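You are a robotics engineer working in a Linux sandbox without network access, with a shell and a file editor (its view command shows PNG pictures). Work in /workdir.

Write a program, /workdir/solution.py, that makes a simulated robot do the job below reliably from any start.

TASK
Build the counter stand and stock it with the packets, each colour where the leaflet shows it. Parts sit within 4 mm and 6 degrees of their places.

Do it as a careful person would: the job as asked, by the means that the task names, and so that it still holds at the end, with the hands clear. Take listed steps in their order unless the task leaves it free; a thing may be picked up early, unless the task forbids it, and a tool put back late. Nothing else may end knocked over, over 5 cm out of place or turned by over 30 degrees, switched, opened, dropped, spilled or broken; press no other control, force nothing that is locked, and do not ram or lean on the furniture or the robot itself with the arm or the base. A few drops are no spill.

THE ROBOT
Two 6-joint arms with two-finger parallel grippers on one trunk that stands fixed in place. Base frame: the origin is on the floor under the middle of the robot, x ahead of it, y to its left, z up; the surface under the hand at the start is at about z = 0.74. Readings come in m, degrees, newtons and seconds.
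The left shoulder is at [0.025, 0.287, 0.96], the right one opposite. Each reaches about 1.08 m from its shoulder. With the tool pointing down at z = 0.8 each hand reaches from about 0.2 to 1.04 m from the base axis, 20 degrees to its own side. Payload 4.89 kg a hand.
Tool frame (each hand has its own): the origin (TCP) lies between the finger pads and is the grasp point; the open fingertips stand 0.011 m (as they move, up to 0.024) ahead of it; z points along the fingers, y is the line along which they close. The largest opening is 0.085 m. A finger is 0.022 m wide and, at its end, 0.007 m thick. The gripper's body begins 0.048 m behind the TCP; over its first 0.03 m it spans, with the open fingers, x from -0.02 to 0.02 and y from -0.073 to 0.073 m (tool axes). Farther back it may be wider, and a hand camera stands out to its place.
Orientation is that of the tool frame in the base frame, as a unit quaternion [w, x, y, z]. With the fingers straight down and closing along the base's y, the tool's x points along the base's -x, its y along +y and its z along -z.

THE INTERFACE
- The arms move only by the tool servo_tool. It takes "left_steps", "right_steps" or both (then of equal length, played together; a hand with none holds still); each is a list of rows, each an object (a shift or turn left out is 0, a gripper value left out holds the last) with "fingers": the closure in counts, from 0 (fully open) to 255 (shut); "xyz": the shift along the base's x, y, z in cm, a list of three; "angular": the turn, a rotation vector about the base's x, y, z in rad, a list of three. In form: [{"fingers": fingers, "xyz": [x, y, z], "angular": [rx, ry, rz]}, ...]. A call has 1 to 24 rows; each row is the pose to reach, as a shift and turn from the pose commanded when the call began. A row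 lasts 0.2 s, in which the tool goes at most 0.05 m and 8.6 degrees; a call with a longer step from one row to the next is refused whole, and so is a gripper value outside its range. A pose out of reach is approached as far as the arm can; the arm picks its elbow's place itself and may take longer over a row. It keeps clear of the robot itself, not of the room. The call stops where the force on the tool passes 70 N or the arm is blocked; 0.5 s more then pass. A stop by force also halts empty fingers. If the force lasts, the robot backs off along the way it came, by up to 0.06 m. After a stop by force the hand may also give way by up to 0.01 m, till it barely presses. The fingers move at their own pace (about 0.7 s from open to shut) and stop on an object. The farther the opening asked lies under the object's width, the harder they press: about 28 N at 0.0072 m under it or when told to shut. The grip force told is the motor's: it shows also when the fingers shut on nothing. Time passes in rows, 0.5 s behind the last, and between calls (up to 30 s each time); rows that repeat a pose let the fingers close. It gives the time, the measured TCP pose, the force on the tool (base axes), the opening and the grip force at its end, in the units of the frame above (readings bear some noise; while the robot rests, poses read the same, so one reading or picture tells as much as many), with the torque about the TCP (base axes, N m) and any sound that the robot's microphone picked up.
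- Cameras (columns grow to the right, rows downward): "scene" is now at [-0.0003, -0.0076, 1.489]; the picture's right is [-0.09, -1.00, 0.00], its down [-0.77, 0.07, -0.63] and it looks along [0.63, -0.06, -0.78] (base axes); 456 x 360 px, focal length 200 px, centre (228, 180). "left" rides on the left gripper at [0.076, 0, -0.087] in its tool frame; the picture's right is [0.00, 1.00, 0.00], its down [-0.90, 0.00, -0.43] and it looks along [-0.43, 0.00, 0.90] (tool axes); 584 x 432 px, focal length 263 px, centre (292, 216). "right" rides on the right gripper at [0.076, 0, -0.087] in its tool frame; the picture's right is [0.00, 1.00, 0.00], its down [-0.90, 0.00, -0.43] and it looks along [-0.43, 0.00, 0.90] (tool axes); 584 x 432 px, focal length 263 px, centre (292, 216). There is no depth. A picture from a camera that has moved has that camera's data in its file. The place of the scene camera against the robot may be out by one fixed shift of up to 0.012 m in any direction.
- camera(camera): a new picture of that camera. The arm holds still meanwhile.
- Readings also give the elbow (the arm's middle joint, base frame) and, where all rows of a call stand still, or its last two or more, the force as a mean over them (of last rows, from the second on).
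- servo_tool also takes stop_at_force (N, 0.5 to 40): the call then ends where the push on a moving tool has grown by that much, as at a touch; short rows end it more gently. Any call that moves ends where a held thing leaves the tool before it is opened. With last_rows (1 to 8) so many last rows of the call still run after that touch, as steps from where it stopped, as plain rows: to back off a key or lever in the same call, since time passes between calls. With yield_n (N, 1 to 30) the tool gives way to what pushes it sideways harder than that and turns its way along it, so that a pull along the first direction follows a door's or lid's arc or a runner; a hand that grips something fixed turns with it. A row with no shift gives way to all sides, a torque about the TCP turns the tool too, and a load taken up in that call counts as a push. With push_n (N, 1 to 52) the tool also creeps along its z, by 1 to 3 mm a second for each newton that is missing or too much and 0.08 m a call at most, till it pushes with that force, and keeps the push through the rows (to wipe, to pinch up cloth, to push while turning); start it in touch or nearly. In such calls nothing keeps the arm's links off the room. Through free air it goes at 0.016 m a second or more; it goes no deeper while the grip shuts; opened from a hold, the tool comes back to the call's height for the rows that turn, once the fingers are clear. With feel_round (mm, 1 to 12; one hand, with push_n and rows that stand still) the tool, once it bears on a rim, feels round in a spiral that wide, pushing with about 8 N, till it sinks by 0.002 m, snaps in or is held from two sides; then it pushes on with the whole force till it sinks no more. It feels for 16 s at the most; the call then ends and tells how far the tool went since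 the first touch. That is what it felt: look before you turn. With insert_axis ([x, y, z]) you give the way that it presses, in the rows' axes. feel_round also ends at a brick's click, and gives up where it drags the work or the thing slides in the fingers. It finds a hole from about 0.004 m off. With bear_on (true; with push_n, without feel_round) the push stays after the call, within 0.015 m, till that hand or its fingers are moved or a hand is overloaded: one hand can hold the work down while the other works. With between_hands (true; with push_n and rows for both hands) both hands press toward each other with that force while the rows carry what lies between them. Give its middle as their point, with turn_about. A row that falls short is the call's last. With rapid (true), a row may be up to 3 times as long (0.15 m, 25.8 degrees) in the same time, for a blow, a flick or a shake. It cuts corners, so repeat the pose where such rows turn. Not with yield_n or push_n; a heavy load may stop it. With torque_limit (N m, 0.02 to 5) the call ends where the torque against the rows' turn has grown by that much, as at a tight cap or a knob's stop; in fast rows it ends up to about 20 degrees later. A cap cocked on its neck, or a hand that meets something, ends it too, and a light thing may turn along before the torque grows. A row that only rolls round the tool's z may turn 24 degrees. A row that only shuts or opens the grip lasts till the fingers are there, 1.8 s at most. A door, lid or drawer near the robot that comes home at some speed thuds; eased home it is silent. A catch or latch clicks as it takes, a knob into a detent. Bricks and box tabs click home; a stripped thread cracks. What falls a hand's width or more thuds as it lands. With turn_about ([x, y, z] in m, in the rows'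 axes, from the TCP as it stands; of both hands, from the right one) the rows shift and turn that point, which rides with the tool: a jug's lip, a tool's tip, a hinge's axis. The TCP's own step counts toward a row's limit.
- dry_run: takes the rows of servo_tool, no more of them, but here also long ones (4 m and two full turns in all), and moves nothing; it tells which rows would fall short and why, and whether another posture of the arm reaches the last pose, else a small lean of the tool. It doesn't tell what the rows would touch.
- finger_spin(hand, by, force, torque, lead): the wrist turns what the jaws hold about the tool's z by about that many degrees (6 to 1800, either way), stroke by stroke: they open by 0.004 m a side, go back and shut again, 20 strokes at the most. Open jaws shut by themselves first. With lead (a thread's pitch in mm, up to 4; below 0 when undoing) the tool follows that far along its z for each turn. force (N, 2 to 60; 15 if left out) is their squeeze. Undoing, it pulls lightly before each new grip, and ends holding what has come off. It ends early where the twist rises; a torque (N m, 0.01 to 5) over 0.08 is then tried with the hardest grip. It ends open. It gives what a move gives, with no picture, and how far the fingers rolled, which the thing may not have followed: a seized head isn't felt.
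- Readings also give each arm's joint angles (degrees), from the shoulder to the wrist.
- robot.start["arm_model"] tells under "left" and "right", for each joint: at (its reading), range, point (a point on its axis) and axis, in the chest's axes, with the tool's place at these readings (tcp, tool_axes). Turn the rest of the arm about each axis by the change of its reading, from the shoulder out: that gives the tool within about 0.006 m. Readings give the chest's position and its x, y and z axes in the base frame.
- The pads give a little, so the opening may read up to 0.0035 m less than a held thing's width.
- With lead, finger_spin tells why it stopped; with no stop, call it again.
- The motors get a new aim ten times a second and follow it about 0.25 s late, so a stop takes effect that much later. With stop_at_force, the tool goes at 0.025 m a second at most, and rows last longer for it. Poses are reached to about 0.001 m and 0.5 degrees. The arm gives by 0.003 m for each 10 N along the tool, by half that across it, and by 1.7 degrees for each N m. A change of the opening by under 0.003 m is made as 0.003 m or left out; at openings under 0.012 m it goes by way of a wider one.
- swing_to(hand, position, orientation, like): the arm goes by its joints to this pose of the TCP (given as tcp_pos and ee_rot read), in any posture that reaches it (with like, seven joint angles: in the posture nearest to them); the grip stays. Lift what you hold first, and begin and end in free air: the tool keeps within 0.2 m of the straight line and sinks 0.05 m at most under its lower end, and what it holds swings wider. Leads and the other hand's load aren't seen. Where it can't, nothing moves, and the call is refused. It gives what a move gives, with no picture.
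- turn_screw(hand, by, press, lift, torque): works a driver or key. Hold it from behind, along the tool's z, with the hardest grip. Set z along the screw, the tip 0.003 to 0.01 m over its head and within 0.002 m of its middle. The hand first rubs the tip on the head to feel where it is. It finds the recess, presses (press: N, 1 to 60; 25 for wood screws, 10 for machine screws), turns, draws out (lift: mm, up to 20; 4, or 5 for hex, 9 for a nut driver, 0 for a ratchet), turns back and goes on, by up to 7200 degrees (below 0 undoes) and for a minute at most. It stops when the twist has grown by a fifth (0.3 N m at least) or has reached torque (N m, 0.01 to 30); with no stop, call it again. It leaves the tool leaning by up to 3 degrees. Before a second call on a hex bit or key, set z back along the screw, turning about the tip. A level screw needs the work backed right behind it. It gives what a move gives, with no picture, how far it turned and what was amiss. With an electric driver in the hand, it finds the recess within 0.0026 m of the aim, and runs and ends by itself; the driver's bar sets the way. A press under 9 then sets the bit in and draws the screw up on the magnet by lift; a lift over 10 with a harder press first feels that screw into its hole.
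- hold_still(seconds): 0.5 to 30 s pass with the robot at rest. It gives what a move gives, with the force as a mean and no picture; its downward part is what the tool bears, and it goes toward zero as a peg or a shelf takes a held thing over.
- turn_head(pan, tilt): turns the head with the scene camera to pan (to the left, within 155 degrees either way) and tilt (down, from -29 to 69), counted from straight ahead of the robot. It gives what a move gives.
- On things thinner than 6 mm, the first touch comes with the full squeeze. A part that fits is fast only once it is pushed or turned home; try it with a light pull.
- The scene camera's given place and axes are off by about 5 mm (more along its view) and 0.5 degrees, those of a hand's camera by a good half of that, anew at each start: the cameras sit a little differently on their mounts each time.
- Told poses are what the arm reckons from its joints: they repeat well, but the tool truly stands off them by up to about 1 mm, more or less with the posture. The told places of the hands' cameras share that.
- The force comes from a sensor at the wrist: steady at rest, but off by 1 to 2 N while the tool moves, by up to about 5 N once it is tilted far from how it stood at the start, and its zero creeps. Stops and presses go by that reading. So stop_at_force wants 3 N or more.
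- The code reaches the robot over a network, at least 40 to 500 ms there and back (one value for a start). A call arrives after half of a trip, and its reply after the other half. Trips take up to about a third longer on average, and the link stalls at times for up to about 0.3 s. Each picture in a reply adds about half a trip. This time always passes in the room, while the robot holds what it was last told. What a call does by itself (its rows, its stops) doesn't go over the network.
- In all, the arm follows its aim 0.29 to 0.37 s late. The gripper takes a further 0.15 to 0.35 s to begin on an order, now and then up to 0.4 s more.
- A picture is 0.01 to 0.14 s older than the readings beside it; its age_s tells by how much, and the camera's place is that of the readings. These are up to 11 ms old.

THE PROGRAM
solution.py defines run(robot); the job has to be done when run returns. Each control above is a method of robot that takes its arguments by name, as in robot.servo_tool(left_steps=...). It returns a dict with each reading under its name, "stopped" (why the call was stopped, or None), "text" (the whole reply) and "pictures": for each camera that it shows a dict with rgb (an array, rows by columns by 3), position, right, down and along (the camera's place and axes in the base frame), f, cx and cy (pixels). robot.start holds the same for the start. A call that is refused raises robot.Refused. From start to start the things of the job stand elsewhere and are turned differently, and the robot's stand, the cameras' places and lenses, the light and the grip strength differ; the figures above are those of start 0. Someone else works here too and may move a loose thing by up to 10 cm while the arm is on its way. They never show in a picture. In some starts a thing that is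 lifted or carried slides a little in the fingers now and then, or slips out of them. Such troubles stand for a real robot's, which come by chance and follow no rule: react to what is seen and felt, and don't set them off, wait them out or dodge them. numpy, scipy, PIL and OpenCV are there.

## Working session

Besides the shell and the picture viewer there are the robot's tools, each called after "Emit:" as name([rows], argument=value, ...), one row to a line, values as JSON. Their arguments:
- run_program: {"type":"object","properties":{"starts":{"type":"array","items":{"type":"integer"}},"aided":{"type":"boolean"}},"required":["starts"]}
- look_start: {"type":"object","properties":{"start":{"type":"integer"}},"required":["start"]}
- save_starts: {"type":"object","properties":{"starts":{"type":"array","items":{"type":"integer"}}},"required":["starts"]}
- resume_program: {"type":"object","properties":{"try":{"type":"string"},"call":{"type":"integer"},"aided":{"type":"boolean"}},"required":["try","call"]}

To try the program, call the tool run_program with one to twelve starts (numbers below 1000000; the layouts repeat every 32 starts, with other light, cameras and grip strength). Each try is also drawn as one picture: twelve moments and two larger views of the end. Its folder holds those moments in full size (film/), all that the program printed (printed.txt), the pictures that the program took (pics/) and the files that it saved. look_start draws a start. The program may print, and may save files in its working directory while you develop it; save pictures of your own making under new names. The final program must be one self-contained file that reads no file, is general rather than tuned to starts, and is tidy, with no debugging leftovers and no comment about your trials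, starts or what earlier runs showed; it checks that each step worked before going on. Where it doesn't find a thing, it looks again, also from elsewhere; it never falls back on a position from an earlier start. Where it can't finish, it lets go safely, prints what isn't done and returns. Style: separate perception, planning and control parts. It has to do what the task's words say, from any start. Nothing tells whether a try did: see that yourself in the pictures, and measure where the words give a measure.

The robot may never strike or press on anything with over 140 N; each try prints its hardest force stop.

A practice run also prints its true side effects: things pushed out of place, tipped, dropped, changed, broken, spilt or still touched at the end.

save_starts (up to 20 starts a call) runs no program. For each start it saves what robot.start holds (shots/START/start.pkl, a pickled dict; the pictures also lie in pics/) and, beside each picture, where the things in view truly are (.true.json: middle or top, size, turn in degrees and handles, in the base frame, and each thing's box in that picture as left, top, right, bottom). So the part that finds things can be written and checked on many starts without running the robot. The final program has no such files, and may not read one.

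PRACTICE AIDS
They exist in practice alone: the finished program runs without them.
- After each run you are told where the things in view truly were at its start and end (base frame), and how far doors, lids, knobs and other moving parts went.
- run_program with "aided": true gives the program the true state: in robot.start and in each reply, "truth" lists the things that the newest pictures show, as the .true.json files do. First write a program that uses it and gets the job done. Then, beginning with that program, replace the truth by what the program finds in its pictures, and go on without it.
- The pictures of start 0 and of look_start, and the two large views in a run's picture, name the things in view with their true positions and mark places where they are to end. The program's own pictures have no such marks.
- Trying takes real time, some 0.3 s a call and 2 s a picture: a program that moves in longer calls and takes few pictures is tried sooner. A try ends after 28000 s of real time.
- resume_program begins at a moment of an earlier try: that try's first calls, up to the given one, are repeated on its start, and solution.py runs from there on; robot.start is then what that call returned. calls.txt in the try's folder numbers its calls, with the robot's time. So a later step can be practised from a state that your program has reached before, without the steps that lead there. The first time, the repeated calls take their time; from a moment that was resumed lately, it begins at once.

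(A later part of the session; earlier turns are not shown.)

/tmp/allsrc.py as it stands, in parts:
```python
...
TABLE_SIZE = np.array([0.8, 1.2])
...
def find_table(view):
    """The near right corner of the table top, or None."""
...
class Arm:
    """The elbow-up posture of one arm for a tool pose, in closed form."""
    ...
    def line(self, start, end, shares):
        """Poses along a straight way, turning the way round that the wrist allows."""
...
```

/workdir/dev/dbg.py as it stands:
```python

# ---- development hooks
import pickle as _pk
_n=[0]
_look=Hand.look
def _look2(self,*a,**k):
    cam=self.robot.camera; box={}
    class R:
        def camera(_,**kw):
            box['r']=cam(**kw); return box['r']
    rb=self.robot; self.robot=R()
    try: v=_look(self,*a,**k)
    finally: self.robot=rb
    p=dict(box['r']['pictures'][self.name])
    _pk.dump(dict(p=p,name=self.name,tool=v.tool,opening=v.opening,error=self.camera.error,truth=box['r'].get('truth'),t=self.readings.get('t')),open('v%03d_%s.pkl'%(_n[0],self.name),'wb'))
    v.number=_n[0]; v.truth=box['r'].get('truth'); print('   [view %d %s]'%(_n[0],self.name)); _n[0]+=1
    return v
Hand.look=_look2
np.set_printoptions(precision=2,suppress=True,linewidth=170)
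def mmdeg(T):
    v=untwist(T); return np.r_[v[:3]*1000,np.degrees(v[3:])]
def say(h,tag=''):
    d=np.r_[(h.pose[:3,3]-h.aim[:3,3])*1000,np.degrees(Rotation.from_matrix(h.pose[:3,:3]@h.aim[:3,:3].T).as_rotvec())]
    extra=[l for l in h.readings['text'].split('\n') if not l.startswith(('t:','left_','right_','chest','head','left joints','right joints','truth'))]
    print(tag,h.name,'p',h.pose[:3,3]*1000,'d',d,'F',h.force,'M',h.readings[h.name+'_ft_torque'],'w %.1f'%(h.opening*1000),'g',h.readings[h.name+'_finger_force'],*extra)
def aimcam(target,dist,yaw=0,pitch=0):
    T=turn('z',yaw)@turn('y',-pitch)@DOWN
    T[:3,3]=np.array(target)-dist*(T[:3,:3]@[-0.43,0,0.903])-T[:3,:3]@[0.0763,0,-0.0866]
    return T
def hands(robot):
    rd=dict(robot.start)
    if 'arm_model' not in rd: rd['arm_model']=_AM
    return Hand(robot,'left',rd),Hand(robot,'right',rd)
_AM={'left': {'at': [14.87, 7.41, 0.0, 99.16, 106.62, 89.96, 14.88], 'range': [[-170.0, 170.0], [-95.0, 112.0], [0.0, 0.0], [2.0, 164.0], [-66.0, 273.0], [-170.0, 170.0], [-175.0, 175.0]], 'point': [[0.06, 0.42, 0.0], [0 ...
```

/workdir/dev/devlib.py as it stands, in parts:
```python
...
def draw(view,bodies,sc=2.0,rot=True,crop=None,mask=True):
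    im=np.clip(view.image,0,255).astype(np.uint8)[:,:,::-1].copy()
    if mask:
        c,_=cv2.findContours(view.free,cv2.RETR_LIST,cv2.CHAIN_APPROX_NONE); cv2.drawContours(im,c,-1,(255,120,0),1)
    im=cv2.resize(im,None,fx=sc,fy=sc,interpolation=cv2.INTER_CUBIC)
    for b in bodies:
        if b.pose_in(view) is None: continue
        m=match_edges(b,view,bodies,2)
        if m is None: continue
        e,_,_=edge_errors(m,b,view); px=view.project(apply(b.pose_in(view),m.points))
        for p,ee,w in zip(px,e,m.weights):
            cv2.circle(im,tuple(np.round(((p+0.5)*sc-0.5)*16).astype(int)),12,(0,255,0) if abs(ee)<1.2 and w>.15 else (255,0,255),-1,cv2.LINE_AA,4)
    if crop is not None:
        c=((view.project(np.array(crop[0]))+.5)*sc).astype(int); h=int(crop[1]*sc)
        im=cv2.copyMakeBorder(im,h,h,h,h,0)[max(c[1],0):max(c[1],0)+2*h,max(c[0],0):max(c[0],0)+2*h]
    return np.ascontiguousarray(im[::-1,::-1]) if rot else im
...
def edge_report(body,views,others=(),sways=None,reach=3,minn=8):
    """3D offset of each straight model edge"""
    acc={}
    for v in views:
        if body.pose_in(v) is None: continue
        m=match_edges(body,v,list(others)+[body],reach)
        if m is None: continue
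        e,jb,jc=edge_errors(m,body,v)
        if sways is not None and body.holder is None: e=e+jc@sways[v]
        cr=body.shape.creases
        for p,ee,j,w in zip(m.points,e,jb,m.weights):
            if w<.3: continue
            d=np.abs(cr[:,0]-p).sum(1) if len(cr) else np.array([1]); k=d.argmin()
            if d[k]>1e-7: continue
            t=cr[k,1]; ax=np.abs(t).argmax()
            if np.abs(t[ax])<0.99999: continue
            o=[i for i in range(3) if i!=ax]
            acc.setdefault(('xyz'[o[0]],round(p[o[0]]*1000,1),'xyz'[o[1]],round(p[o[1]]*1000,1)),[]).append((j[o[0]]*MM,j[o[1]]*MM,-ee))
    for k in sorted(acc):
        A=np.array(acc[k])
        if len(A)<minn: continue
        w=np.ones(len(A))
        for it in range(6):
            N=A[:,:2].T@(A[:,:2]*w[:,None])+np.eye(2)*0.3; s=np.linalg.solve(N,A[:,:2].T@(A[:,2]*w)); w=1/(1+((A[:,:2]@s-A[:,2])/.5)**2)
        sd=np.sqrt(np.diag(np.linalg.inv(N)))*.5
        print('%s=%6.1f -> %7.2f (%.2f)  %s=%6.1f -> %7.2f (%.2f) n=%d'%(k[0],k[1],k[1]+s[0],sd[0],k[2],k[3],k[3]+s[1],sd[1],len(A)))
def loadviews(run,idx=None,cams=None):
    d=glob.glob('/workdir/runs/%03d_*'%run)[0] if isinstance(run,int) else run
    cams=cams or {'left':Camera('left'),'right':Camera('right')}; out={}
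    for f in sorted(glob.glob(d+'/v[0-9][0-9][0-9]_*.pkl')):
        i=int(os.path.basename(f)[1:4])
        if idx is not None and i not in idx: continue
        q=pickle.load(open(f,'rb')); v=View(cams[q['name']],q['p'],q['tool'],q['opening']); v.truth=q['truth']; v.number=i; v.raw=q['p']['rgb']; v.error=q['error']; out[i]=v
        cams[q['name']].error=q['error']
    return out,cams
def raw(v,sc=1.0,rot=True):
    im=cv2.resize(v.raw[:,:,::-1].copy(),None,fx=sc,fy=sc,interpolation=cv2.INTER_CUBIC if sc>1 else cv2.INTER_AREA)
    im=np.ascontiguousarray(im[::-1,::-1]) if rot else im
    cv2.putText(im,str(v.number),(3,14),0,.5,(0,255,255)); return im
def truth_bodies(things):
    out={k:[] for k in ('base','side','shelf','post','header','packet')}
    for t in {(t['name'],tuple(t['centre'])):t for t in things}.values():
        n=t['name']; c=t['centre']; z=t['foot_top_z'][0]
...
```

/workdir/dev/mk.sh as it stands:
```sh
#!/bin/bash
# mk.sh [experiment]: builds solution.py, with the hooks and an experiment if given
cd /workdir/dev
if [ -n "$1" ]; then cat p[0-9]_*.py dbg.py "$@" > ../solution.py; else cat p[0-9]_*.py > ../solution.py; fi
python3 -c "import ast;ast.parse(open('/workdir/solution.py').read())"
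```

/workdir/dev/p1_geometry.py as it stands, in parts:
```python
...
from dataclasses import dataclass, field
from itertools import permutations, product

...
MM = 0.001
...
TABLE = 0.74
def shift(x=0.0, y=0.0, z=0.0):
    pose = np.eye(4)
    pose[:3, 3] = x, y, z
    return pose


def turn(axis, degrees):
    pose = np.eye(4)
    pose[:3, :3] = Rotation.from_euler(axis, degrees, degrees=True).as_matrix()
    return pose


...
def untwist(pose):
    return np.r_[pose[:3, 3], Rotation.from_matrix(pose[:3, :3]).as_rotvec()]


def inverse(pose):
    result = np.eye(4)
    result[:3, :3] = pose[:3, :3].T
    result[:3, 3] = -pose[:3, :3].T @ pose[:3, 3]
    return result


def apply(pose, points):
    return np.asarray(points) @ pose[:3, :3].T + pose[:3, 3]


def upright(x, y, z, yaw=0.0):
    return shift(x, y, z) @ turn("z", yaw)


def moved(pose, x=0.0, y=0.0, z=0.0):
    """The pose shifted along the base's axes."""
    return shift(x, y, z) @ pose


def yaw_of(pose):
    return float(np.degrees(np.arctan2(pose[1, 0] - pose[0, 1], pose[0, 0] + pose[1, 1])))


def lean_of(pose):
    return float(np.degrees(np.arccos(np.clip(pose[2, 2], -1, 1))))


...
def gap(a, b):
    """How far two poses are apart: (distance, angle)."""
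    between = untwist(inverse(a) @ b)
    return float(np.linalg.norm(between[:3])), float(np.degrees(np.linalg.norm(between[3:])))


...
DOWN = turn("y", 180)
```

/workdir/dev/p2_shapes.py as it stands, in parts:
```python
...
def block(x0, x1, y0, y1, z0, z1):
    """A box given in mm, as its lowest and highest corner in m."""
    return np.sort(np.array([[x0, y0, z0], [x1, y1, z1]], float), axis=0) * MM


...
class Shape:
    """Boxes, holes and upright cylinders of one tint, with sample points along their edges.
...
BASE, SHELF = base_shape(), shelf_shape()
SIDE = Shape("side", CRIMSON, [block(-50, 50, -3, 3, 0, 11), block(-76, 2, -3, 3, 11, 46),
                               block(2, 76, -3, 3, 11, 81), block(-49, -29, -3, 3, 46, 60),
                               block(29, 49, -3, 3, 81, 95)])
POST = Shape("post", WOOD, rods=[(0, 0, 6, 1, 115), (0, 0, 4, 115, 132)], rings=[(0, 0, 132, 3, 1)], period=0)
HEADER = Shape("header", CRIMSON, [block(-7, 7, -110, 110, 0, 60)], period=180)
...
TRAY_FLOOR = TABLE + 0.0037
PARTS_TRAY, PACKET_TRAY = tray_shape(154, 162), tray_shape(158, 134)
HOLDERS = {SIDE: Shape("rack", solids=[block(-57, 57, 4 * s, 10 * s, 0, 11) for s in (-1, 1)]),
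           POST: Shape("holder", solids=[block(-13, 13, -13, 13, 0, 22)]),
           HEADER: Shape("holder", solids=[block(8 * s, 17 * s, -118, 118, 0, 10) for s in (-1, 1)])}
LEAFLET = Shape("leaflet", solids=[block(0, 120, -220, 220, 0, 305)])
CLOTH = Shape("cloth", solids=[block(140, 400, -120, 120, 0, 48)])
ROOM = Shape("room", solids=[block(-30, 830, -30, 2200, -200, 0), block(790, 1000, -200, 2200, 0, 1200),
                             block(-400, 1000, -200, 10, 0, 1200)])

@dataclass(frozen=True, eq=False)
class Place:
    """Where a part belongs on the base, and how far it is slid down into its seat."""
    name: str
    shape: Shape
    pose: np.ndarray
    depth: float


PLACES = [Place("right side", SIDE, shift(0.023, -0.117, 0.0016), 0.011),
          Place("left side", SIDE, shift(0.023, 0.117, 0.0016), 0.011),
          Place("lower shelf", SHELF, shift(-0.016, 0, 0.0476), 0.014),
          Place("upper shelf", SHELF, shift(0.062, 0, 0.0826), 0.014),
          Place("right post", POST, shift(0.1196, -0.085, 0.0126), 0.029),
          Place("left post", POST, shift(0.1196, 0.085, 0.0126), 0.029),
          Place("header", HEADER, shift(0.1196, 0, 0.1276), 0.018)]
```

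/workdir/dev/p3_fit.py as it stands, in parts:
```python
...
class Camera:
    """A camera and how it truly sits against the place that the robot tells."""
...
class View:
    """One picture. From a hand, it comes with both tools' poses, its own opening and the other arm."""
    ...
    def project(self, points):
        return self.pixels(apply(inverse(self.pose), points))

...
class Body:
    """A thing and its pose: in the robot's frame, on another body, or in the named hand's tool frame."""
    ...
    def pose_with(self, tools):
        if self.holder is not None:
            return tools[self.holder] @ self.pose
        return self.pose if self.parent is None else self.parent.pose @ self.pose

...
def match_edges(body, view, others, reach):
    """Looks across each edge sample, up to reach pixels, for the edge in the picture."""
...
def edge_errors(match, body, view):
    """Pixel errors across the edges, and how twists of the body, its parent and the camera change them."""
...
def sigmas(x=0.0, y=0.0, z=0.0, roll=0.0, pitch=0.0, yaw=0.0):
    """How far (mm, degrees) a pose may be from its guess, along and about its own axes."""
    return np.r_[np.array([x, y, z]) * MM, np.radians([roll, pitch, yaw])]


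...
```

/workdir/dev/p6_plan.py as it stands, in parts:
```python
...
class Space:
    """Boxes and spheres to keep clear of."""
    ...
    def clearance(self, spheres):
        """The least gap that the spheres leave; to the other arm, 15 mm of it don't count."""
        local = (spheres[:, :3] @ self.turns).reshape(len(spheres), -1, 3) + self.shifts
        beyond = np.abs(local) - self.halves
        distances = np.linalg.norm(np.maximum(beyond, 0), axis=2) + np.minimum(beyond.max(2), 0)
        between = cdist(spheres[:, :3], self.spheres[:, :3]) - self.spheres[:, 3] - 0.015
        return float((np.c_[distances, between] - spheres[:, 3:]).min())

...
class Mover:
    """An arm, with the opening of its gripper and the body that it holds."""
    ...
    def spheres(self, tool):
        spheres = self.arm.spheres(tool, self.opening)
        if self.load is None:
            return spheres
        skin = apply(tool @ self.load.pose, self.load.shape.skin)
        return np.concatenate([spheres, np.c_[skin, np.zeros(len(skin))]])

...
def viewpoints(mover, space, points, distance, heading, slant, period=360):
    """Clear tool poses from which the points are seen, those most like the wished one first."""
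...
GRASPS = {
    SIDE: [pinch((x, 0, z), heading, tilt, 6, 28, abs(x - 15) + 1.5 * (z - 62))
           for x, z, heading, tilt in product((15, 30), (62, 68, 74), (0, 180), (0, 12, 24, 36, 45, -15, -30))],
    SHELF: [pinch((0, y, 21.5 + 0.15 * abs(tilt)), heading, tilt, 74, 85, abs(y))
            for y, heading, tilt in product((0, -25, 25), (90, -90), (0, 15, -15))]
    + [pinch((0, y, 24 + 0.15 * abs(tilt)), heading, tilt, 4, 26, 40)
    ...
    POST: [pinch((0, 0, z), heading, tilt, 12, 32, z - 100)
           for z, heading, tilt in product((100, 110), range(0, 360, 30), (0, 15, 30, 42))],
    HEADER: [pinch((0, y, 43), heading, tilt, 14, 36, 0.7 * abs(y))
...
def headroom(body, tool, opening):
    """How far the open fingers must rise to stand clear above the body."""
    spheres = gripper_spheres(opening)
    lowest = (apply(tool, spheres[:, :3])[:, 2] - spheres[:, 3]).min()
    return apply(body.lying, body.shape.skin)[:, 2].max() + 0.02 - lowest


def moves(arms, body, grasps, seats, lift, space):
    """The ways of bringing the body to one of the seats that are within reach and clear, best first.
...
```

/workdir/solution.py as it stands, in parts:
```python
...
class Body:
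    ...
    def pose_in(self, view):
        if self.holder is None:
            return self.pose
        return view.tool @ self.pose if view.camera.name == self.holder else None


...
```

```bash
cd /workdir && python3 - <<'E'
s=open('/workdir/dev/p6_plan.py').read()
s=s.replace("product((100, 110), range(0, 360, 30), (0, 15, 30, 42))","product((100, 110), range(0, 360, 30), (0, 15, 30, 42, 54))")
open('/workdir/dev/p6_plan.py','w').write(s)
s=open('/workdir/dev/p2_shapes.py').read()
a=s.index('@dataclass(frozen=True, eq=False)\nclass Place')
s=s[:a]+'''@dataclass(frozen=True, eq=False)
class Place:
    """Where a part belongs on the base, how far it is slid down into its seat, and onto which parts."""
    name: str
    shape: Shape
    pose: np.ndarray
    depth: float
    supports: tuple = ()

    def seats(self):
        """The part's poses on the base that all come to the same."""
        turns = {SHELF: (0, 180), POST: range(0, 360, 30)}.get(self.shape, (0,))
        return [self.pose @ turn("z", angle) for angle in turns]


SIDES = tuple(Place(f"{name} side", SIDE, shift(0.023, y, 0.0016), 0.011)
              for name, y in (("right", -0.117), ("left", 0.117)))
SHELVES = tuple(Place(f"{name} shelf", SHELF, shift(x, 0, z), 0.014, SIDES)
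                for name, x, z in (("lower", -0.016, 0.0476), ("upper", 0.062, 0.0826)))
POSTS = tuple(Place(f"{name} post", POST, shift(0.1196, y, 0.0126), 0.029)
              for name, y in (("right", -0.085), ("left", 0.085)))
SIGN = Place("header", HEADER, shift(0.1196, 0, 0.1276), 0.018, POSTS)
ASSEMBLY = (*SIDES, *SHELVES, *POSTS, SIGN)
'''
open('/workdir/dev/p2_shapes.py','w').write(s)
E
cat > dev/p7_hand.py <<'E'


# =====================================================================================
# Control, first part: the hands.
# =====================================================================================

class Setback(Exception):
    """A step did not work out."""


class Slipped(Setback):
    """What the hand held has left it."""


def counts_for(opening):
    return int(np.clip(round(255 * (1 - opening / 0.085)), 0, 255))


class Hand:
    """One arm with its gripper and camera."""

    def __init__(self, robot, name, readings):
        self.robot, self.name, self.readings = robot, name, readings
        self.side = 1 if name == "left" else -1
        self.arm = Arm(readings["arm_model"][name], readings["chest position"])
        self.camera = Camera(name)
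        self.aim = self.pose
        self.load, self.grip_width = None, None

    @property
    def pose(self):
        w, x, y, z = self.readings[self.name + "_ee_rot"]
        pose = shift(*self.readings[self.name + "_tcp_pos"])
        pose[:3, :3] = Rotation.from_quat([x, y, z, w]).as_matrix()
        return pose

    @property
    def opening(self):
        return self.readings[self.name + "_width"]

    @property
    def force(self):
        return np.array(self.readings[self.name + "_force"])

    def play(self, poses, fingers=None, **options):
        """Runs one row for each pose; tells why the call stopped, or None."""
        rows = []
        for pose in poses:
            spin = Rotation.from_matrix(pose[:3, :3] @ self.aim[:3, :3].T).as_rotvec()
            rows.append({"xyz": (100 * (pose[:3, 3] - self.aim[:3, 3])).tolist(), "angular": spin.tolist()})
            if fingers is not None:
                rows[-1]["fingers"] = fingers
        reply = self.robot.servo_tool(**{self.name + "_steps": rows}, **options)
        self.readings.update(reply)
        distance, angle = gap(self.pose, poses[-1])
        self.aim = self.pose if reply["stopped"] or distance > 0.02 or angle > 5 else poses[-1]
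        if self.load is not None and self.opening < self.grip_width - 0.003:
            raise Slipped(f"the {self.load.shape.name} slipped out of the {self.name} hand")
        return reply["stopped"]

    def way(self, targets, pace):
        """Row poses through the targets, easing out of and into each."""
        def shares(distance, angle):
            count = max(1, int(np.ceil(1.25 * max(distance / pace, angle / 8.0))))
            steps = np.arange(1, count + 1) / count
            return steps - 0.22 * np.sin(2 * np.pi * steps) / (2 * np.pi)

        starts = [self.aim] + list(targets[:-1])
        return [pose for start, end in zip(starts, targets) for pose in self.arm.line(start, end, shares)]

    def go(self, *targets, pace=0.045, fingers=None):
        """Moves through free air, and makes sure that the hand arrives."""
        poses = self.way(targets, pace) + [targets[-1]]
        for part in np.array_split(np.array(poses), int(np.ceil(len(poses) / 22))):
            stopped = self.play(part, fingers)
            if stopped:
                raise Setback(f"the {self.name} hand {stopped}")
        distance, angle = gap(self.pose, targets[-1])
        if distance > 0.004 or angle > 2:
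            self.aim = self.pose
            raise Setback(f"the {self.name} hand fell short by {distance / MM:.0f} mm")

    def feel_down(self, goal, heights, force):
        """Lowers the tool through these heights over the goal; tells whether it met that force."""
        poses = np.array([moved(goal, z=height) for height in heights])
        return any(self.play(part, stop_at_force=force) for part in np.array_split(poses, (len(poses) + 23) // 24))

    def set_opening(self, opening):
        self.play([self.aim], counts_for(opening))
E
cat > dev/p8_crew.py <<'E'


# =====================================================================================
# Control, second part: both hands among the things on the table.
# =====================================================================================

OPEN = 0.085


class Scene:
    """What is known of the things on the table."""

    def __init__(self):
        self.corner, self.base = None, None
        self.fixtures, self.loose, self.mounted = [], [], {}

    @property
    def area(self):
        return np.array([self.corner + 0.03, self.corner + TABLE_SIZE - 0.03])

    def things(self, *but):
        return [body for body in (self.base, *self.mounted.values(), *self.loose)
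                if body is not None and body not in but]

    def bodies(self, *but):
        return self.things(*but) + self.fixtures

    def stand(self):
        """The base and what is mounted on it, with how far each may be from where it was last seen."""
        play = {SIDE: sigmas(0.3, 0.3, 0.2, 0.7, 0.1, 0.2), SHELF: sigmas(0.4, 0.4, 0.3, 0.1, 0.2, 0.2),
                POST: sigmas(0.3, 0.3, 0.3, 0.7, 0.7), HEADER: sigmas(1, 1, 0.3, 0.1, 0.7, 0.4)}
        return {self.base: sigmas(2, 2, 1, 0.15, 0.15, 0.5)} | {b: play[b.shape] for b in self.mounted.values()}


class Crew:
    """Moves the hands without touching anything, and looks with them."""

    def __init__(self, robot, scene):
        self.robot, self.scene = robot, scene
        readings = dict(robot.start)
        self.hands = [Hand(robot, name, readings) for name in ("left", "right")]

    def other(self, hand):
        return self.hands[hand is self.hands[0]]

    def hand_of(self, arm):
        return next(hand for hand in self.hands if hand.arm is arm)

    def nearest(self, point):
        """The hands, the one whose shoulder is nearer to the point first."""
        return sorted(self.hands, key=lambda hand: np.linalg.norm(hand.arm.shoulder - point))

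    @property
    def tools(self):
        return {hand.name: hand.pose for hand in self.hands}

    def space(self, hand, alone=False):
        """What the hand has to keep clear of; alone, as if the other arm weren't there."""
        other = self.other(hand)
        arm = () if alone else other.arm.spheres(other.pose, other.opening)
        return Space(self.scene.bodies(hand.load), self.tools, arm)

    def try_travel(self, hand, goal, opening=None):
        mover, space = Mover(hand.arm, opening or hand.opening, hand.load), self.space(hand)
        if space.clearance(mover.spheres(goal)) < 0.002:
            return False
        route = mover.route(space, hand.aim, goal)
        if route is not None:
            hand.go(*route, fingers=opening and counts_for(opening))
        return route is not None

    def travel(self, hand, goal, opening=None):
        """Brings the hand to the goal, sending the other one aside if it is in the way."""
        if self.try_travel(hand, goal, opening):
            return
        self.park(self.other(hand))
        if not self.try_travel(hand, goal, opening):
            self.park(hand)
            if not self.try_travel(hand, goal, opening):
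                raise Setback(f"no clear way for the {hand.name} hand")

    def park(self, hand):
        y = 0.56 if hand.side > 0 else max(-0.52, self.scene.corner[1] + 0.24)
        for x, z in ((0.44, 1.04), (0.5, 1.1)):
            if self.try_travel(hand, shift(x, y, z) @ DOWN):
                return

    def look(self, hand):
        other = self.other(hand)
        picture = self.robot.camera(camera=hand.name)["pictures"][hand.name]
        return View(hand.camera, picture, self.tools, hand.opening, other.arm.spheres(other.pose, other.opening))

    def face(self, hand, points, distance, heading, slant, period=360):
        """Brings the empty hand's camera to see the points about as wished; tells whether it could."""
        options = viewpoints(Mover(hand.arm, OPEN), self.space(hand), points, distance, heading, slant, period)
        return any(self.try_travel(hand, tool, OPEN) for tool in islice(options, 5))

    def inspect(self, hand, points, distance, wishes):
        """Pictures of the points, one for each wished heading and slant, with the other hand aside."""
        other = self.other(hand)
        if np.linalg.norm((other.pose[:3, 3] - points.mean(0))[:2]) < distance + 0.2:
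            self.park(other)
        return [self.look(hand) for wish in wishes if self.face(hand, points, distance, *wish)]
E
sed -i 's/^from itertools import permutations, product/from itertools import islice, permutations, product/' dev/p1_geometry.py
cat > dev/p9_job.py <<'E'


# =====================================================================================
# The job, first part: getting to know the table.
# =====================================================================================

LOOKOUTS = [(1, 0.37, 1.02), (-1, 0.48, 0.52), (-1, 0.35, 0.33), (1, 0.48, 0.82)]
MORE_LOOKOUTS = [(-1, 0.22, 0.36), (1, 0.22, 0.9), (1, 0.25, 0.66), (1, 0.5, 1.08), (-1, 0.5, 0.3), (-1, 0.3, 0.6)]
STANDING = {BASE: [shift(z=TABLE)]} | {shape: [shift(z=TRAY_FLOOR)] for shape in (SIDE, SHELF, POST, HEADER)}


class Survey:
    """Finds the table, the base and the parts, and learns how the hands' cameras sit."""

    def __init__(self, crew):
        self.crew, self.scene = crew, crew.scene
        self.views, self.spare = [], list(MORE_LOOKOUTS)

    def carry_out(self):
        scene = self.scene
        scene.corner = self.table_corner()
        room = Body(ROOM, shift(*scene.corner, TABLE))
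        scene.fixtures = [room, Body(UNKNOWN, room.pose)]
        self.views = [self.look_out(*lookout) for lookout in LOOKOUTS]
        scene.base, = self.find(BASE, 1)
        self.calibrate()
        parts = {}
        for shape, count in ((SHELF, 2), (SIDE, 2), (HEADER, 1), (POST, 2)):
            parts[shape] = sorted(self.find(shape, count), key=lambda body: body.pose[1, 3])
            scene.loose += parts[shape]
        header, = parts[HEADER]
        header.pose = header.pose @ turn("z", 0 if abs(yaw_of(header.pose)) < 90 else 180)
        fit({body: sigmas(2, 2, 0.3, 0.3, 0.3, 1.5) for body in scene.loose}, self.views, [scene.base])

        def below(body):
            return upright(*body.pose[:2, 3], TABLE, yaw_of(body.pose))

        scene.fixtures = [room, Body(CLOTH, scene.base.pose), Body(PACKET_TRAY, below(header) @ shift(-0.13)),
                          Body(PARTS_TRAY, below(parts[SIDE][0]) @ shift(0.058, -0.082)),
                          Body(LEAFLET, shift(*header.pose[:2, 3], TABLE) @ shift(0.035, -0.04) @ turn("y", 26))]
        scene.fixtures += [Body(HOLDERS[body.shape], moved(below(body), z=TRAY_FLOOR - TABLE))
                           for body in scene.loose if body.shape in HOLDERS]

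    def table_corner(self):
        robot, camera = self.crew.robot, Camera("scene")
        corner = find_table(View(camera, robot.start["pictures"]["scene"]))
        for tilt in (55, 45):
            if corner is None:
                robot.turn_head(pan=0, tilt=tilt)
                corner = find_table(View(camera, robot.camera(camera="scene")["pictures"]["scene"]))
        if corner is None:
            raise Setback("the table was not found")
        return corner

    def look_out(self, side, x, y):
        hand = self.crew.hands[side < 0]
        self.crew.travel(hand, shift(min(self.scene.corner[0] + x, 0.72), self.scene.corner[1] + y, 1.07) @ DOWN, OPEN)
        return self.crew.look(hand)

    def find(self, shape, count):
        while True:
            found = find_parts(shape, self.views, STANDING[shape], self.scene.area, count, self.scene.things())
            if len(found) == count:
                return found
            if not self.spare:
                raise Setback(f"a {shape.name} was not found")
            self.views.append(self.look_out(*self.spare.pop(0)))

    def calibrate(self):
        base = self.scene.base
        middle = apply(base.pose, [[0, 0, 0.015]])
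        for hand in self.crew.hands:
            wishes = [(hand.side * heading, slant) for heading, slant in ((45, 10), (-35, 45), (-110, 20))]
            self.views += self.crew.inspect(hand, middle, 0.32, wishes)
        fit({base: sigmas(5, 5, 0.7, 0.1, 0.1, 1)}, self.views, reaches=(8, 6, 5, 4, 3, 3, 2),
            cameras=[hand.camera for hand in self.crew.hands])
        if base.matched < 0.6:
            raise Setback("the pictures of the base don't agree")


# =====================================================================================
# The job, second part: building the stand.
# =====================================================================================

def play_in_grip(body):
    """The sigmas of a held body: it may slide along the pads and turn about the closing axis."""
    closing = np.abs(body.pose[1, :3]) > 0.7
    return sigmas(*np.where(closing, 0.6, 5), *np.where(closing, 5, 0.6))


class Builder:
    """Takes the parts and seats them."""

    def __init__(self, crew):
        self.crew, self.scene = crew, crew.scene

    def mount(self, place):
        body, move = self.choose(place)
        hand = self.crew.hand_of(move.arm)
        self.take(hand, body, move.grasp)
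        seat = inverse(self.scene.base.pose) @ move.seat
        self.seat(hand, place, seat)
        self.leave(hand, place, move.grasp)

    def choose(self, place):
        seats = [self.scene.base.pose @ seat for seat in place.seats()]
        for body in (body for body in self.scene.loose if body.shape is place.shape):
            space = Space(self.scene.bodies(body))
            for move in moves([hand.arm for hand in self.crew.hands], body, GRASPS[body.shape], seats,
                              place.depth + 0.02, space):
                return body, move
        raise Setback(f"no way to bring the {place.name} to its place")

    def take(self, hand, body, grasp):
        tool = body.pose @ grasp.tool
        self.crew.travel(hand, moved(tool, z=headroom(body, tool, grasp.opening)), grasp.opening)
        fit({body: sigmas(2, 2, 0.5, 0.7, 0.7, 1 if body.shape.period else 0)}, [self.crew.look(hand)],
            self.scene.bodies())
        if body.matched < 0.5:
            raise Setback(f"the {body.shape.name} is not where it was")
        tool = body.pose @ grasp.tool
        rise = hand.aim[2, 3] - tool[2, 3]
        hand.go(moved(tool, z=rise))
        if hand.feel_down(tool, [*np.linspace(rise, 0, int(rise / 0.005) + 2)[1:], 0], 6):
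            raise Setback(f"the fingers met something at the {body.shape.name}")
        hand.set_opening(0)
        if abs(hand.opening - grasp.width) > 0.003:
            raise Setback(f"the fingers missed the {body.shape.name}")
        body.pose, body.holder = inverse(grasp.tool), hand.name
        hand.load, hand.grip_width = body, hand.opening
        hand.go(moved(tool, z=0.04), pace=0.012)

    def target(self, place, seat):
        """Where the part is to sit, given how the parts that carry it truly stand."""
        if place.supports:
            pins = [np.array([place.pose[0, 3], support.pose[1, 3], place.pose[2, 3] + place.depth])
                    for support in place.supports]
            right, left = (apply(self.scene.mounted[support].pose @ inverse(self.nominal(support)), pin)
                           for support, pin in zip(place.supports, pins))
            offset = (right + left - sum(pins)) / 2
            seat = moved(seat, *offset[:2]) @ turn("z", np.degrees(np.arctan2(right[0] - left[0], left[1] - right[1])))
        return self.scene.base.pose @ seat

    def nominal(self, place):
        """The like pose of the place that the mounted part is nearest to."""
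        return min(place.seats(), key=lambda seat: gap(seat, self.scene.mounted[place].pose)[1])

    def measure(self, hand, watching):
        """Fits the held part and the stand to what the hand, and the other one if it is watching, see."""
        own = self.crew.look(hand)
        views = [own] + [self.crew.look(self.crew.other(hand))] * watching
        fit({hand.load: play_in_grip(hand.load)} | self.scene.stand(), views, self.scene.bodies(),
            reaches=(9, 7, 5, 3, 2, 2), sway=sigmas(1.2, 1.2, 1.2, 0.2, 0.2, 0.2), anchor=own)

    def seat(self, hand, place, seat):
        body, hover = hand.load, place.depth + 0.009

        def goal():
            return self.target(place, seat) @ inverse(body.pose)

        self.crew.travel(hand, moved(goal(), z=hover + 0.011))
        hand.go(moved(goal(), z=hover), pace=0.01)
        skin = apply(hand.pose @ body.pose, body.shape.skin)
        closing = np.degrees(np.arctan2(hand.pose[1, 1], hand.pose[0, 1]))
        watching = self.crew.face(self.crew.other(hand), skin[skin[:, 2] < np.median(skin[:, 2])][::3],
                                  0.27, closing, 55, 180)
        for _ in range(4):
            self.measure(hand, watching)
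            distance, angle = gap(hand.pose @ body.pose, moved(goal(), z=hover) @ body.pose)
            hand.go(moved(goal(), z=hover), pace=0.005)
            if distance < 0.0012 and angle < 0.5:
                break
        self.insert(hand, place, goal(), hover)

    def insert(self, hand, place, goal, hover):
        heights = [*np.arange(hover, place.depth + 0.003, -0.0025), *(place.depth + np.arange(2, -4, -1) * MM),
                   *np.arange(place.depth - 0.005, -0.004, -0.002)]
        hand.feel_down(goal, heights, 4)
        left = hand.pose[2, 3] - goal[2, 3]
        if left > place.depth - 0.0015:
            raise Setback(f"the {place.name} missed its seat")
        hand.feel_down(goal, np.arange(left, -0.012, -0.0015), 22)
        if hand.pose[2, 3] - goal[2, 3] > 0.002:
            raise Setback(f"the {place.name} did not go home")

    def leave(self, hand, place, grasp):
        body, base = hand.load, self.scene.base
        body.pose, body.holder, body.parent = inverse(base.pose) @ hand.pose @ body.pose, None, base
        hand.load = None
        self.scene.loose.remove(body)
        self.scene.mounted[place] = body
        hand.set_opening(grasp.opening)
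        hand.go(moved(hand.aim, z=headroom(body, hand.aim, grasp.opening)), pace=0.02)
        views = [self.crew.look(each) for each in (hand, self.crew.other(hand))]
        fit(self.scene.stand() | {body: sigmas(1, 1, 1.5, 1, 1, 1 if body.shape.period else 0)}, views,
            self.scene.bodies(), sway=sigmas(1.2, 1.2, 1.2, 0.2, 0.2, 0.2), anchor=views[0])
E
python3 - <<'E'
s=open('/workdir/dev/p2_shapes.py').read()
s=s.replace('''ROOM = Shape(''','''UNKNOWN = Shape("things not yet seen", solids=[block(0, 800, 0, 1200, 0, 145), block(640, 800, 0, 600, 0, 280)])
ROOM = Shape(''')
open('/workdir/dev/p2_shapes.py','w').write(s)
s=open('/workdir/dev/dbg.py').read()
am=s[s.index('_AM={'):]
open('/workdir/dev/am.txt','w').write(am)
new='''

# ---- development hooks
import pickle as _pk, time as _time, traceback as _tb
np.set_printoptions(precision=2,suppress=True,linewidth=200)
_n=[0]; _calls=[0]; _logf=open('log.txt','w'); _rd={}
def log(*a): print('%6.1f #%d'%(_rd.get('t',0),_calls[0]),*a,file=_logf,flush=True)
def mmdeg(T):
    v=untwist(T); return np.r_[v[:3]*1000,np.degrees(v[3:])]
def xyzy(T): return '(%.1f %.1f %.1f yaw %.1f lean %.1f)'%(*(T[:3,3]*1000),yaw_of(T if T[2,2]>-0.01 else T@DOWN),lean_of(T if T[2,2]>-0.01 else T@DOWN))
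class _Robot:
    def __init__(s,r):
        s.r=r; s.start=dict(r.start); s.last=None
        if 'arm_model' not in s.start: s.start['arm_model']=_AM
    def __getattr__(s,k):
        f=getattr(s.r,k)
        def g(**kw):
            _calls[0]+=1; s.last=f(**kw)
            if 't' in s.last: _rd['t']=s.last['t']
            return s.last
        return g
_ci=Crew.__init__
def _ci2(self,robot,scene): _ci(self,_Robot(robot),scene)
Crew.__init__=_ci2
def _bodies(scene):
    L=scene.bodies()
    names={id(b):k.name for k,b in scene.mounted.items()}
    return [dict(shape=[k for k,v in globals().items() if v is b.shape and k.isupper()] or [b.shape.blocks],pose=b.pose,parent=b.parent is not None,holder=b.holder,place=names.get(id(b)),colour=getattr(b,'colour',None)) for b in L]
_look=Crew.look
def _look2(self,hand):
    v=_look(self,hand); r=self.robot.last; o=self.other(hand)
    p=dict(r['pictures'][hand.name])
    _pk.dump(dict(p=p,name=hand.name,tools=self.tools,opening=hand.opening,other=o.arm.spheres(o.pose,o.opening),error=hand.camera.error,truth=r.get('truth'),t=_rd.get('t'),bodies=_bodies(self.scene),corner=self.scene.corner),open('v%03d_%s.pkl'%(_n[0],hand.name),'wb'))
    v.number=_n[0]; v.truth=r.get('truth'); log('   view',_n[0],hand.name); _n[0]+=1
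    return v
Crew.look=_look2
_play=Hand.play
def _play2(h,poses,fingers=None,**o):
    try: return _play(h,poses,fingers,**o)
    finally:
        extra=[l for l in h.readings['text'].split('\\n') if not l.startswith(('t:','left_','right_','chest','head','left joints','right joints','truth'))]
        d=(h.pose[:3,3]-poses[-1][:3,3])*1000
        log(' ',h.name[0].upper(),len(poses),'f',fingers,o or '',xyzy(h.pose),'d',d,'F',h.force,*(['M',h.readings[h.name+'_ft_torque']] if o else []),'w %.1f'%(h.opening*1000),'g',h.readings[h.name+'_finger_force'],*extra)
Hand.play=_play2
_fit=fit; _quiet=[0]
def fit(fr,views,*a,**k):
    before={b:b.pose for b in fr}; t=_time.process_time(); _fit(fr,views,*a,**k)
    if _quiet[0]: return
    log('   fit',[getattr(v,'number','?') for v in views],'%.1fs'%(_time.process_time()-t),*[(c.name,mmdeg(c.error)) for c in k.get('cameras',())])
    for b in fr: log('      ',b.shape.name,b.holder or '',xyzy(b.pose),'by',mmdeg(inverse(before[b])@b.pose),'seen',b.seen,'m %.2f'%b.matched)
_fp=find_parts
def find_parts(shape,views,*a,**k):
    _quiet[0]+=1; t=_time.process_time()
    try: F=_fp(shape,views,*a,**k)
    finally: _quiet[0]-=1
    log('   find',shape.name,[getattr(v,'number','?') for v in views],'%.1fs'%(_time.process_time()-t),[(xyzy(b.pose),round(b.matched,2),round(float(b.merit),2)) for b in F]); return F
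def _trace(cls,*names):
    for n in names:
        def w(f,n):
            def g(*a,**k):
                log(n.upper(),*[getattr(x,'name',None) or getattr(getattr(x,'shape',None),'name','') for x in a[1:]])
                try: return f(*a,**k)
                except Exception as e: log('  !!',n,repr(e)); raise
            return g
        setattr(cls,n,w(getattr(cls,n),n))
for _c in ('Survey','Builder','Stocker','Handling'):
    if _c in globals(): _trace(globals()[_c],*[n for n,f in vars(globals()[_c]).items() if callable(f) and not isinstance(f,staticmethod) and n[0]!='_' and n not in ('target','nominal')])
_trace(Crew,'park')
'''
open('/workdir/dev/dbg.py','w').write(new+am)
s=open('/workdir/dev/devlib.py').read()
a=s.index('def loadviews'); b=s.index('def raw(')
s=s[:a]+'''def loadviews(run,idx=None,cams=None):
    d=glob.glob('/workdir/runs/%03d_*'%run)[0] if isinstance(run,int) else (run if '/' in run else '/workdir/runs/%s_start%s'%tuple(run.split(':')))
    cams=cams or {'left':Camera('left'),'right':Camera('right')}; out={}
    for f in sorted(glob.glob(d+'/v[0-9][0-9][0-9]_*.pkl')):
        i=int(os.path.basename(f)[1:4])
        if idx is not None and i not in idx: continue
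        q=pickle.load(open(f,'rb')); v=View(cams[q['name']],q['p'],q.get('tools') or {q['name']:q['tool']},q['opening'],q.get('other',())); v.truth=q['truth']; v.number=i; v.raw=q['p']['rgb']; v.error=q['error']; v.q=q; out[i]=v
        cams[q['name']].error=q['error']
    return out,cams
def bodies_at(v):
    out=[]
    for d in v.q['bodies']:
        sh=d['shape'][0]; sh=globals()[sh] if isinstance(sh,str) else Shape('x',solids=sh)
        b=Body(sh,d['pose'],out[0] if d['parent'] else None,d['holder']); b.place=d['place']; b.colour=d.get('colour'); out.append(b)
    return out
'''+s[b:]
s=s.replace("        if b.pose_in(view) is None: continue\n        m=match_edges(b,view,bodies,2)","        if b.shape.tint is None: continue\n        m=match_edges(b,view,bodies,2)").replace("e,_,_=edge_errors(m,b,view); px=view.project(apply(b.pose_in(view),m.points))","e,_=edge_errors(m,b,view); px=view.project(apply(b.pose_with(view.tools),m.points))")
s=s.replace("        if body.pose_in(v) is None: continue\n","").replace("e,jb,jc=edge_errors(m,body,v)\n        if sways is not None and body.holder is None: e=e+jc@sways[v]","e,J=edge_errors(m,body,v); jb=J[body]")
open('/workdir/dev/devlib.py','w').write(s)
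E
cat > dev/e6.py <<'E'
def run(robot):
    scene=Scene(); crew=Crew(robot,scene)
    try:
        Survey(crew).carry_out()
        b=Builder(crew)
        for place in ASSEMBLY:
            b.mount(place); print(place.name,xyzy(scene.mounted[place].pose))
    except Setback as e:
        print('SETBACK',e)
        for h in crew.hands: crew.look(h)
E
dev/mk.sh e6.py
```

```text
(no output)
```

Emit:
run_program(starts=[14,33], aided=true)

```text
start 14: the program ran to its end; ended at 360 s after 173 calls; force stops 0; side effects: none; picture: runs/013_start14/film.png
truly, at the start (base frame, m): stand base middle [0.655, -0.115, 0.761], turned -90.0 degrees; stepped side middle [0.61, 0.337, 0.791], turned -90.0 degrees; pocket shelf middle [0.67, 0.213, 0.751], turned 0.0 degrees; sign post middle [0.76, 0.337, 0.81], turned -90.0 degrees; stepped side middle [0.61, 0.297, 0.791], turned -90.0 degrees; pocket shelf middle [0.67, 0.11, 0.751], turned 0.0 degrees; sign post middle [0.76, 0.297, 0.81], turned -90.0 degrees; header sign middle [0.805, -0.415, 0.774], turned -90.0 degrees; shop packet middle [0.462, -0.422, 0.749], turned 116.0 degrees; shop packet middle [0.729, -0.329, 0.753], turned -90.0 degrees; shop packet middle [0.565, -0.414, 0.753], turned -85.0 degrees; shop packet middle [0.647, -0.499, 0.753], turned -95.0 degrees; shop packet middle [0.565, -0.329, 0.753], turned -90.0 degrees; shop packet middle [0.647, -0.414, 0.753], turned -85.0 degrees; shop packet middle [0.729, -0.499, 0.753], turned -95.0 degrees; shop packet middle [0.647, -0.329, 0.753], turned -90.0 degrees
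truly, at the end (base frame, m): stand base middle [0.655, -0.115, 0.761], turned -90.0 degrees; stepped side middle [0.678, 0.003, 0.79], turned -90.0 degrees; pocket shelf middle [0.717, -0.114, 0.831], turned -90.0 degrees; sign post middle [0.775, -0.03, 0.82], turned -90.0 degrees; stepped side middle [0.679, -0.231, 0.79], turned -90.0 degrees; pocket shelf middle [0.639, -0.114, 0.796], turned 90.0 degrees; sign post middle [0.775, -0.2, 0.82], turned -150.0 degrees; header sign middle [0.775, -0.115, 0.899], turned -90.0 degrees; shop packet middle [0.462, -0.422, 0.749], turned 116.0 degrees; shop packet middle [0.73, -0.329, 0.753], turned -90.0 degrees; shop packet middle [0.566, -0.415, 0.753], turned -85.0 degrees; shop packet middle [0.566, -0.329, 0.753], turned -90.0 degrees; shop packet middle [0.648, -0.414, 0.753], turned -85.0 degrees; shop packet middle [0.73, -0.499, 0.753], turned -95.0 degrees; shop packet middle [0.648, -0.329, 0.753], turned -90.0 degrees; shop packet middle [0.73, -0.414, 0.753], turned -85.0 degrees
right side (23.0 -117.3 0.9 yaw 0.1 lean 0.3)
left side (23.6 116.5 2.1 yaw -0.1 lean 0.5)
lower shelf (-15.7 0.9 48.0 yaw 179.9 lean 0.0)
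upper shelf (62.2 0.3 82.9 yaw 0.3 lean 0.1)
right post (119.7 -85.8 13.2 yaw -59.9 lean 0.2)
left post (119.8 84.3 8.7 yaw 0.3 lean 0.5)
header (121.0 0.3 128.4 yaw -0.5 lean 0.8)

start 33: the program ran to its end; ended at 63 s after 36 calls; force stops 0; side effects: none; picture: runs/013_start33/film.png
truly, at the start (base frame, m): stand base middle [0.663, -0.065, 0.761], turned -88.0 degrees; stepped side middle [0.613, 0.382, 0.791], turned -89.0 degrees; pocket shelf middle [0.674, 0.258, 0.751], turned 1.0 degrees; sign post middle [0.763, 0.383, 0.81], turned -89.0 degrees; stepped side middle [0.614, 0.342, 0.791], turned -89.0 degrees; pocket shelf middle [0.675, 0.155, 0.751], turned 1.0 degrees; sign post middle [0.764, 0.343, 0.81], turned -89.0 degrees; header sign middle [0.805, -0.365, 0.774], turned -90.0 degrees; shop packet middle [0.486, -0.47, 0.749], turned -180.0 degrees; shop packet middle [0.729, -0.28, 0.753], turned -90.0 degrees; shop packet middle [0.565, -0.365, 0.753], turned -85.0 degrees; shop packet middle [0.647, -0.45, 0.753], turned -95.0 degrees; shop packet middle [0.481, -0.379, 0.75], turned 25.0 degrees; shop packet middle [0.647, -0.365, 0.753], turned -85.0 degrees; shop packet middle [0.729, -0.45, 0.753], turned -95.0 degrees; shop packet middle [0.647, -0.28, 0.753], turned -90.0 degrees
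truly, at the end (base frame, m): stand base middle [0.663, -0.065, 0.761], turned -88.0 degrees; stepped side middle [0.613, 0.382, 0.791], turned -89.0 degrees; pocket shelf middle [0.674, 0.258, 0.751], turned 1.0 degrees; sign post middle [0.763, 0.383, 0.81], turned -89.0 degrees; stepped side middle [0.614, 0.342, 0.791], turned -89.0 degrees; pocket shelf middle [0.675, 0.155, 0.751], turned 1.0 degrees; sign post middle [0.764, 0.343, 0.81], turned -89.0 degrees; header sign middle [0.805, -0.365, 0.774], turned -90.0 degrees; shop packet middle [0.486, -0.47, 0.749], turned -180.0 degrees; shop packet middle [0.729, -0.28, 0.753], turned -90.0 degrees; shop packet middle [0.565, -0.365, 0.753], turned -85.0 degrees; shop packet middle [0.647, -0.45, 0.753], turned -95.0 degrees; shop packet middle [0.481, -0.379, 0.75], turned 25.0 degrees; shop packet middle [0.647, -0.365, 0.753], turned -85.0 degrees; shop packet middle [0.729, -0.45, 0.753], turned -95.0 degrees; shop packet middle [0.647, -0.28, 0.753], turned -90.0 degrees
SETBACK a shelf was not found
```

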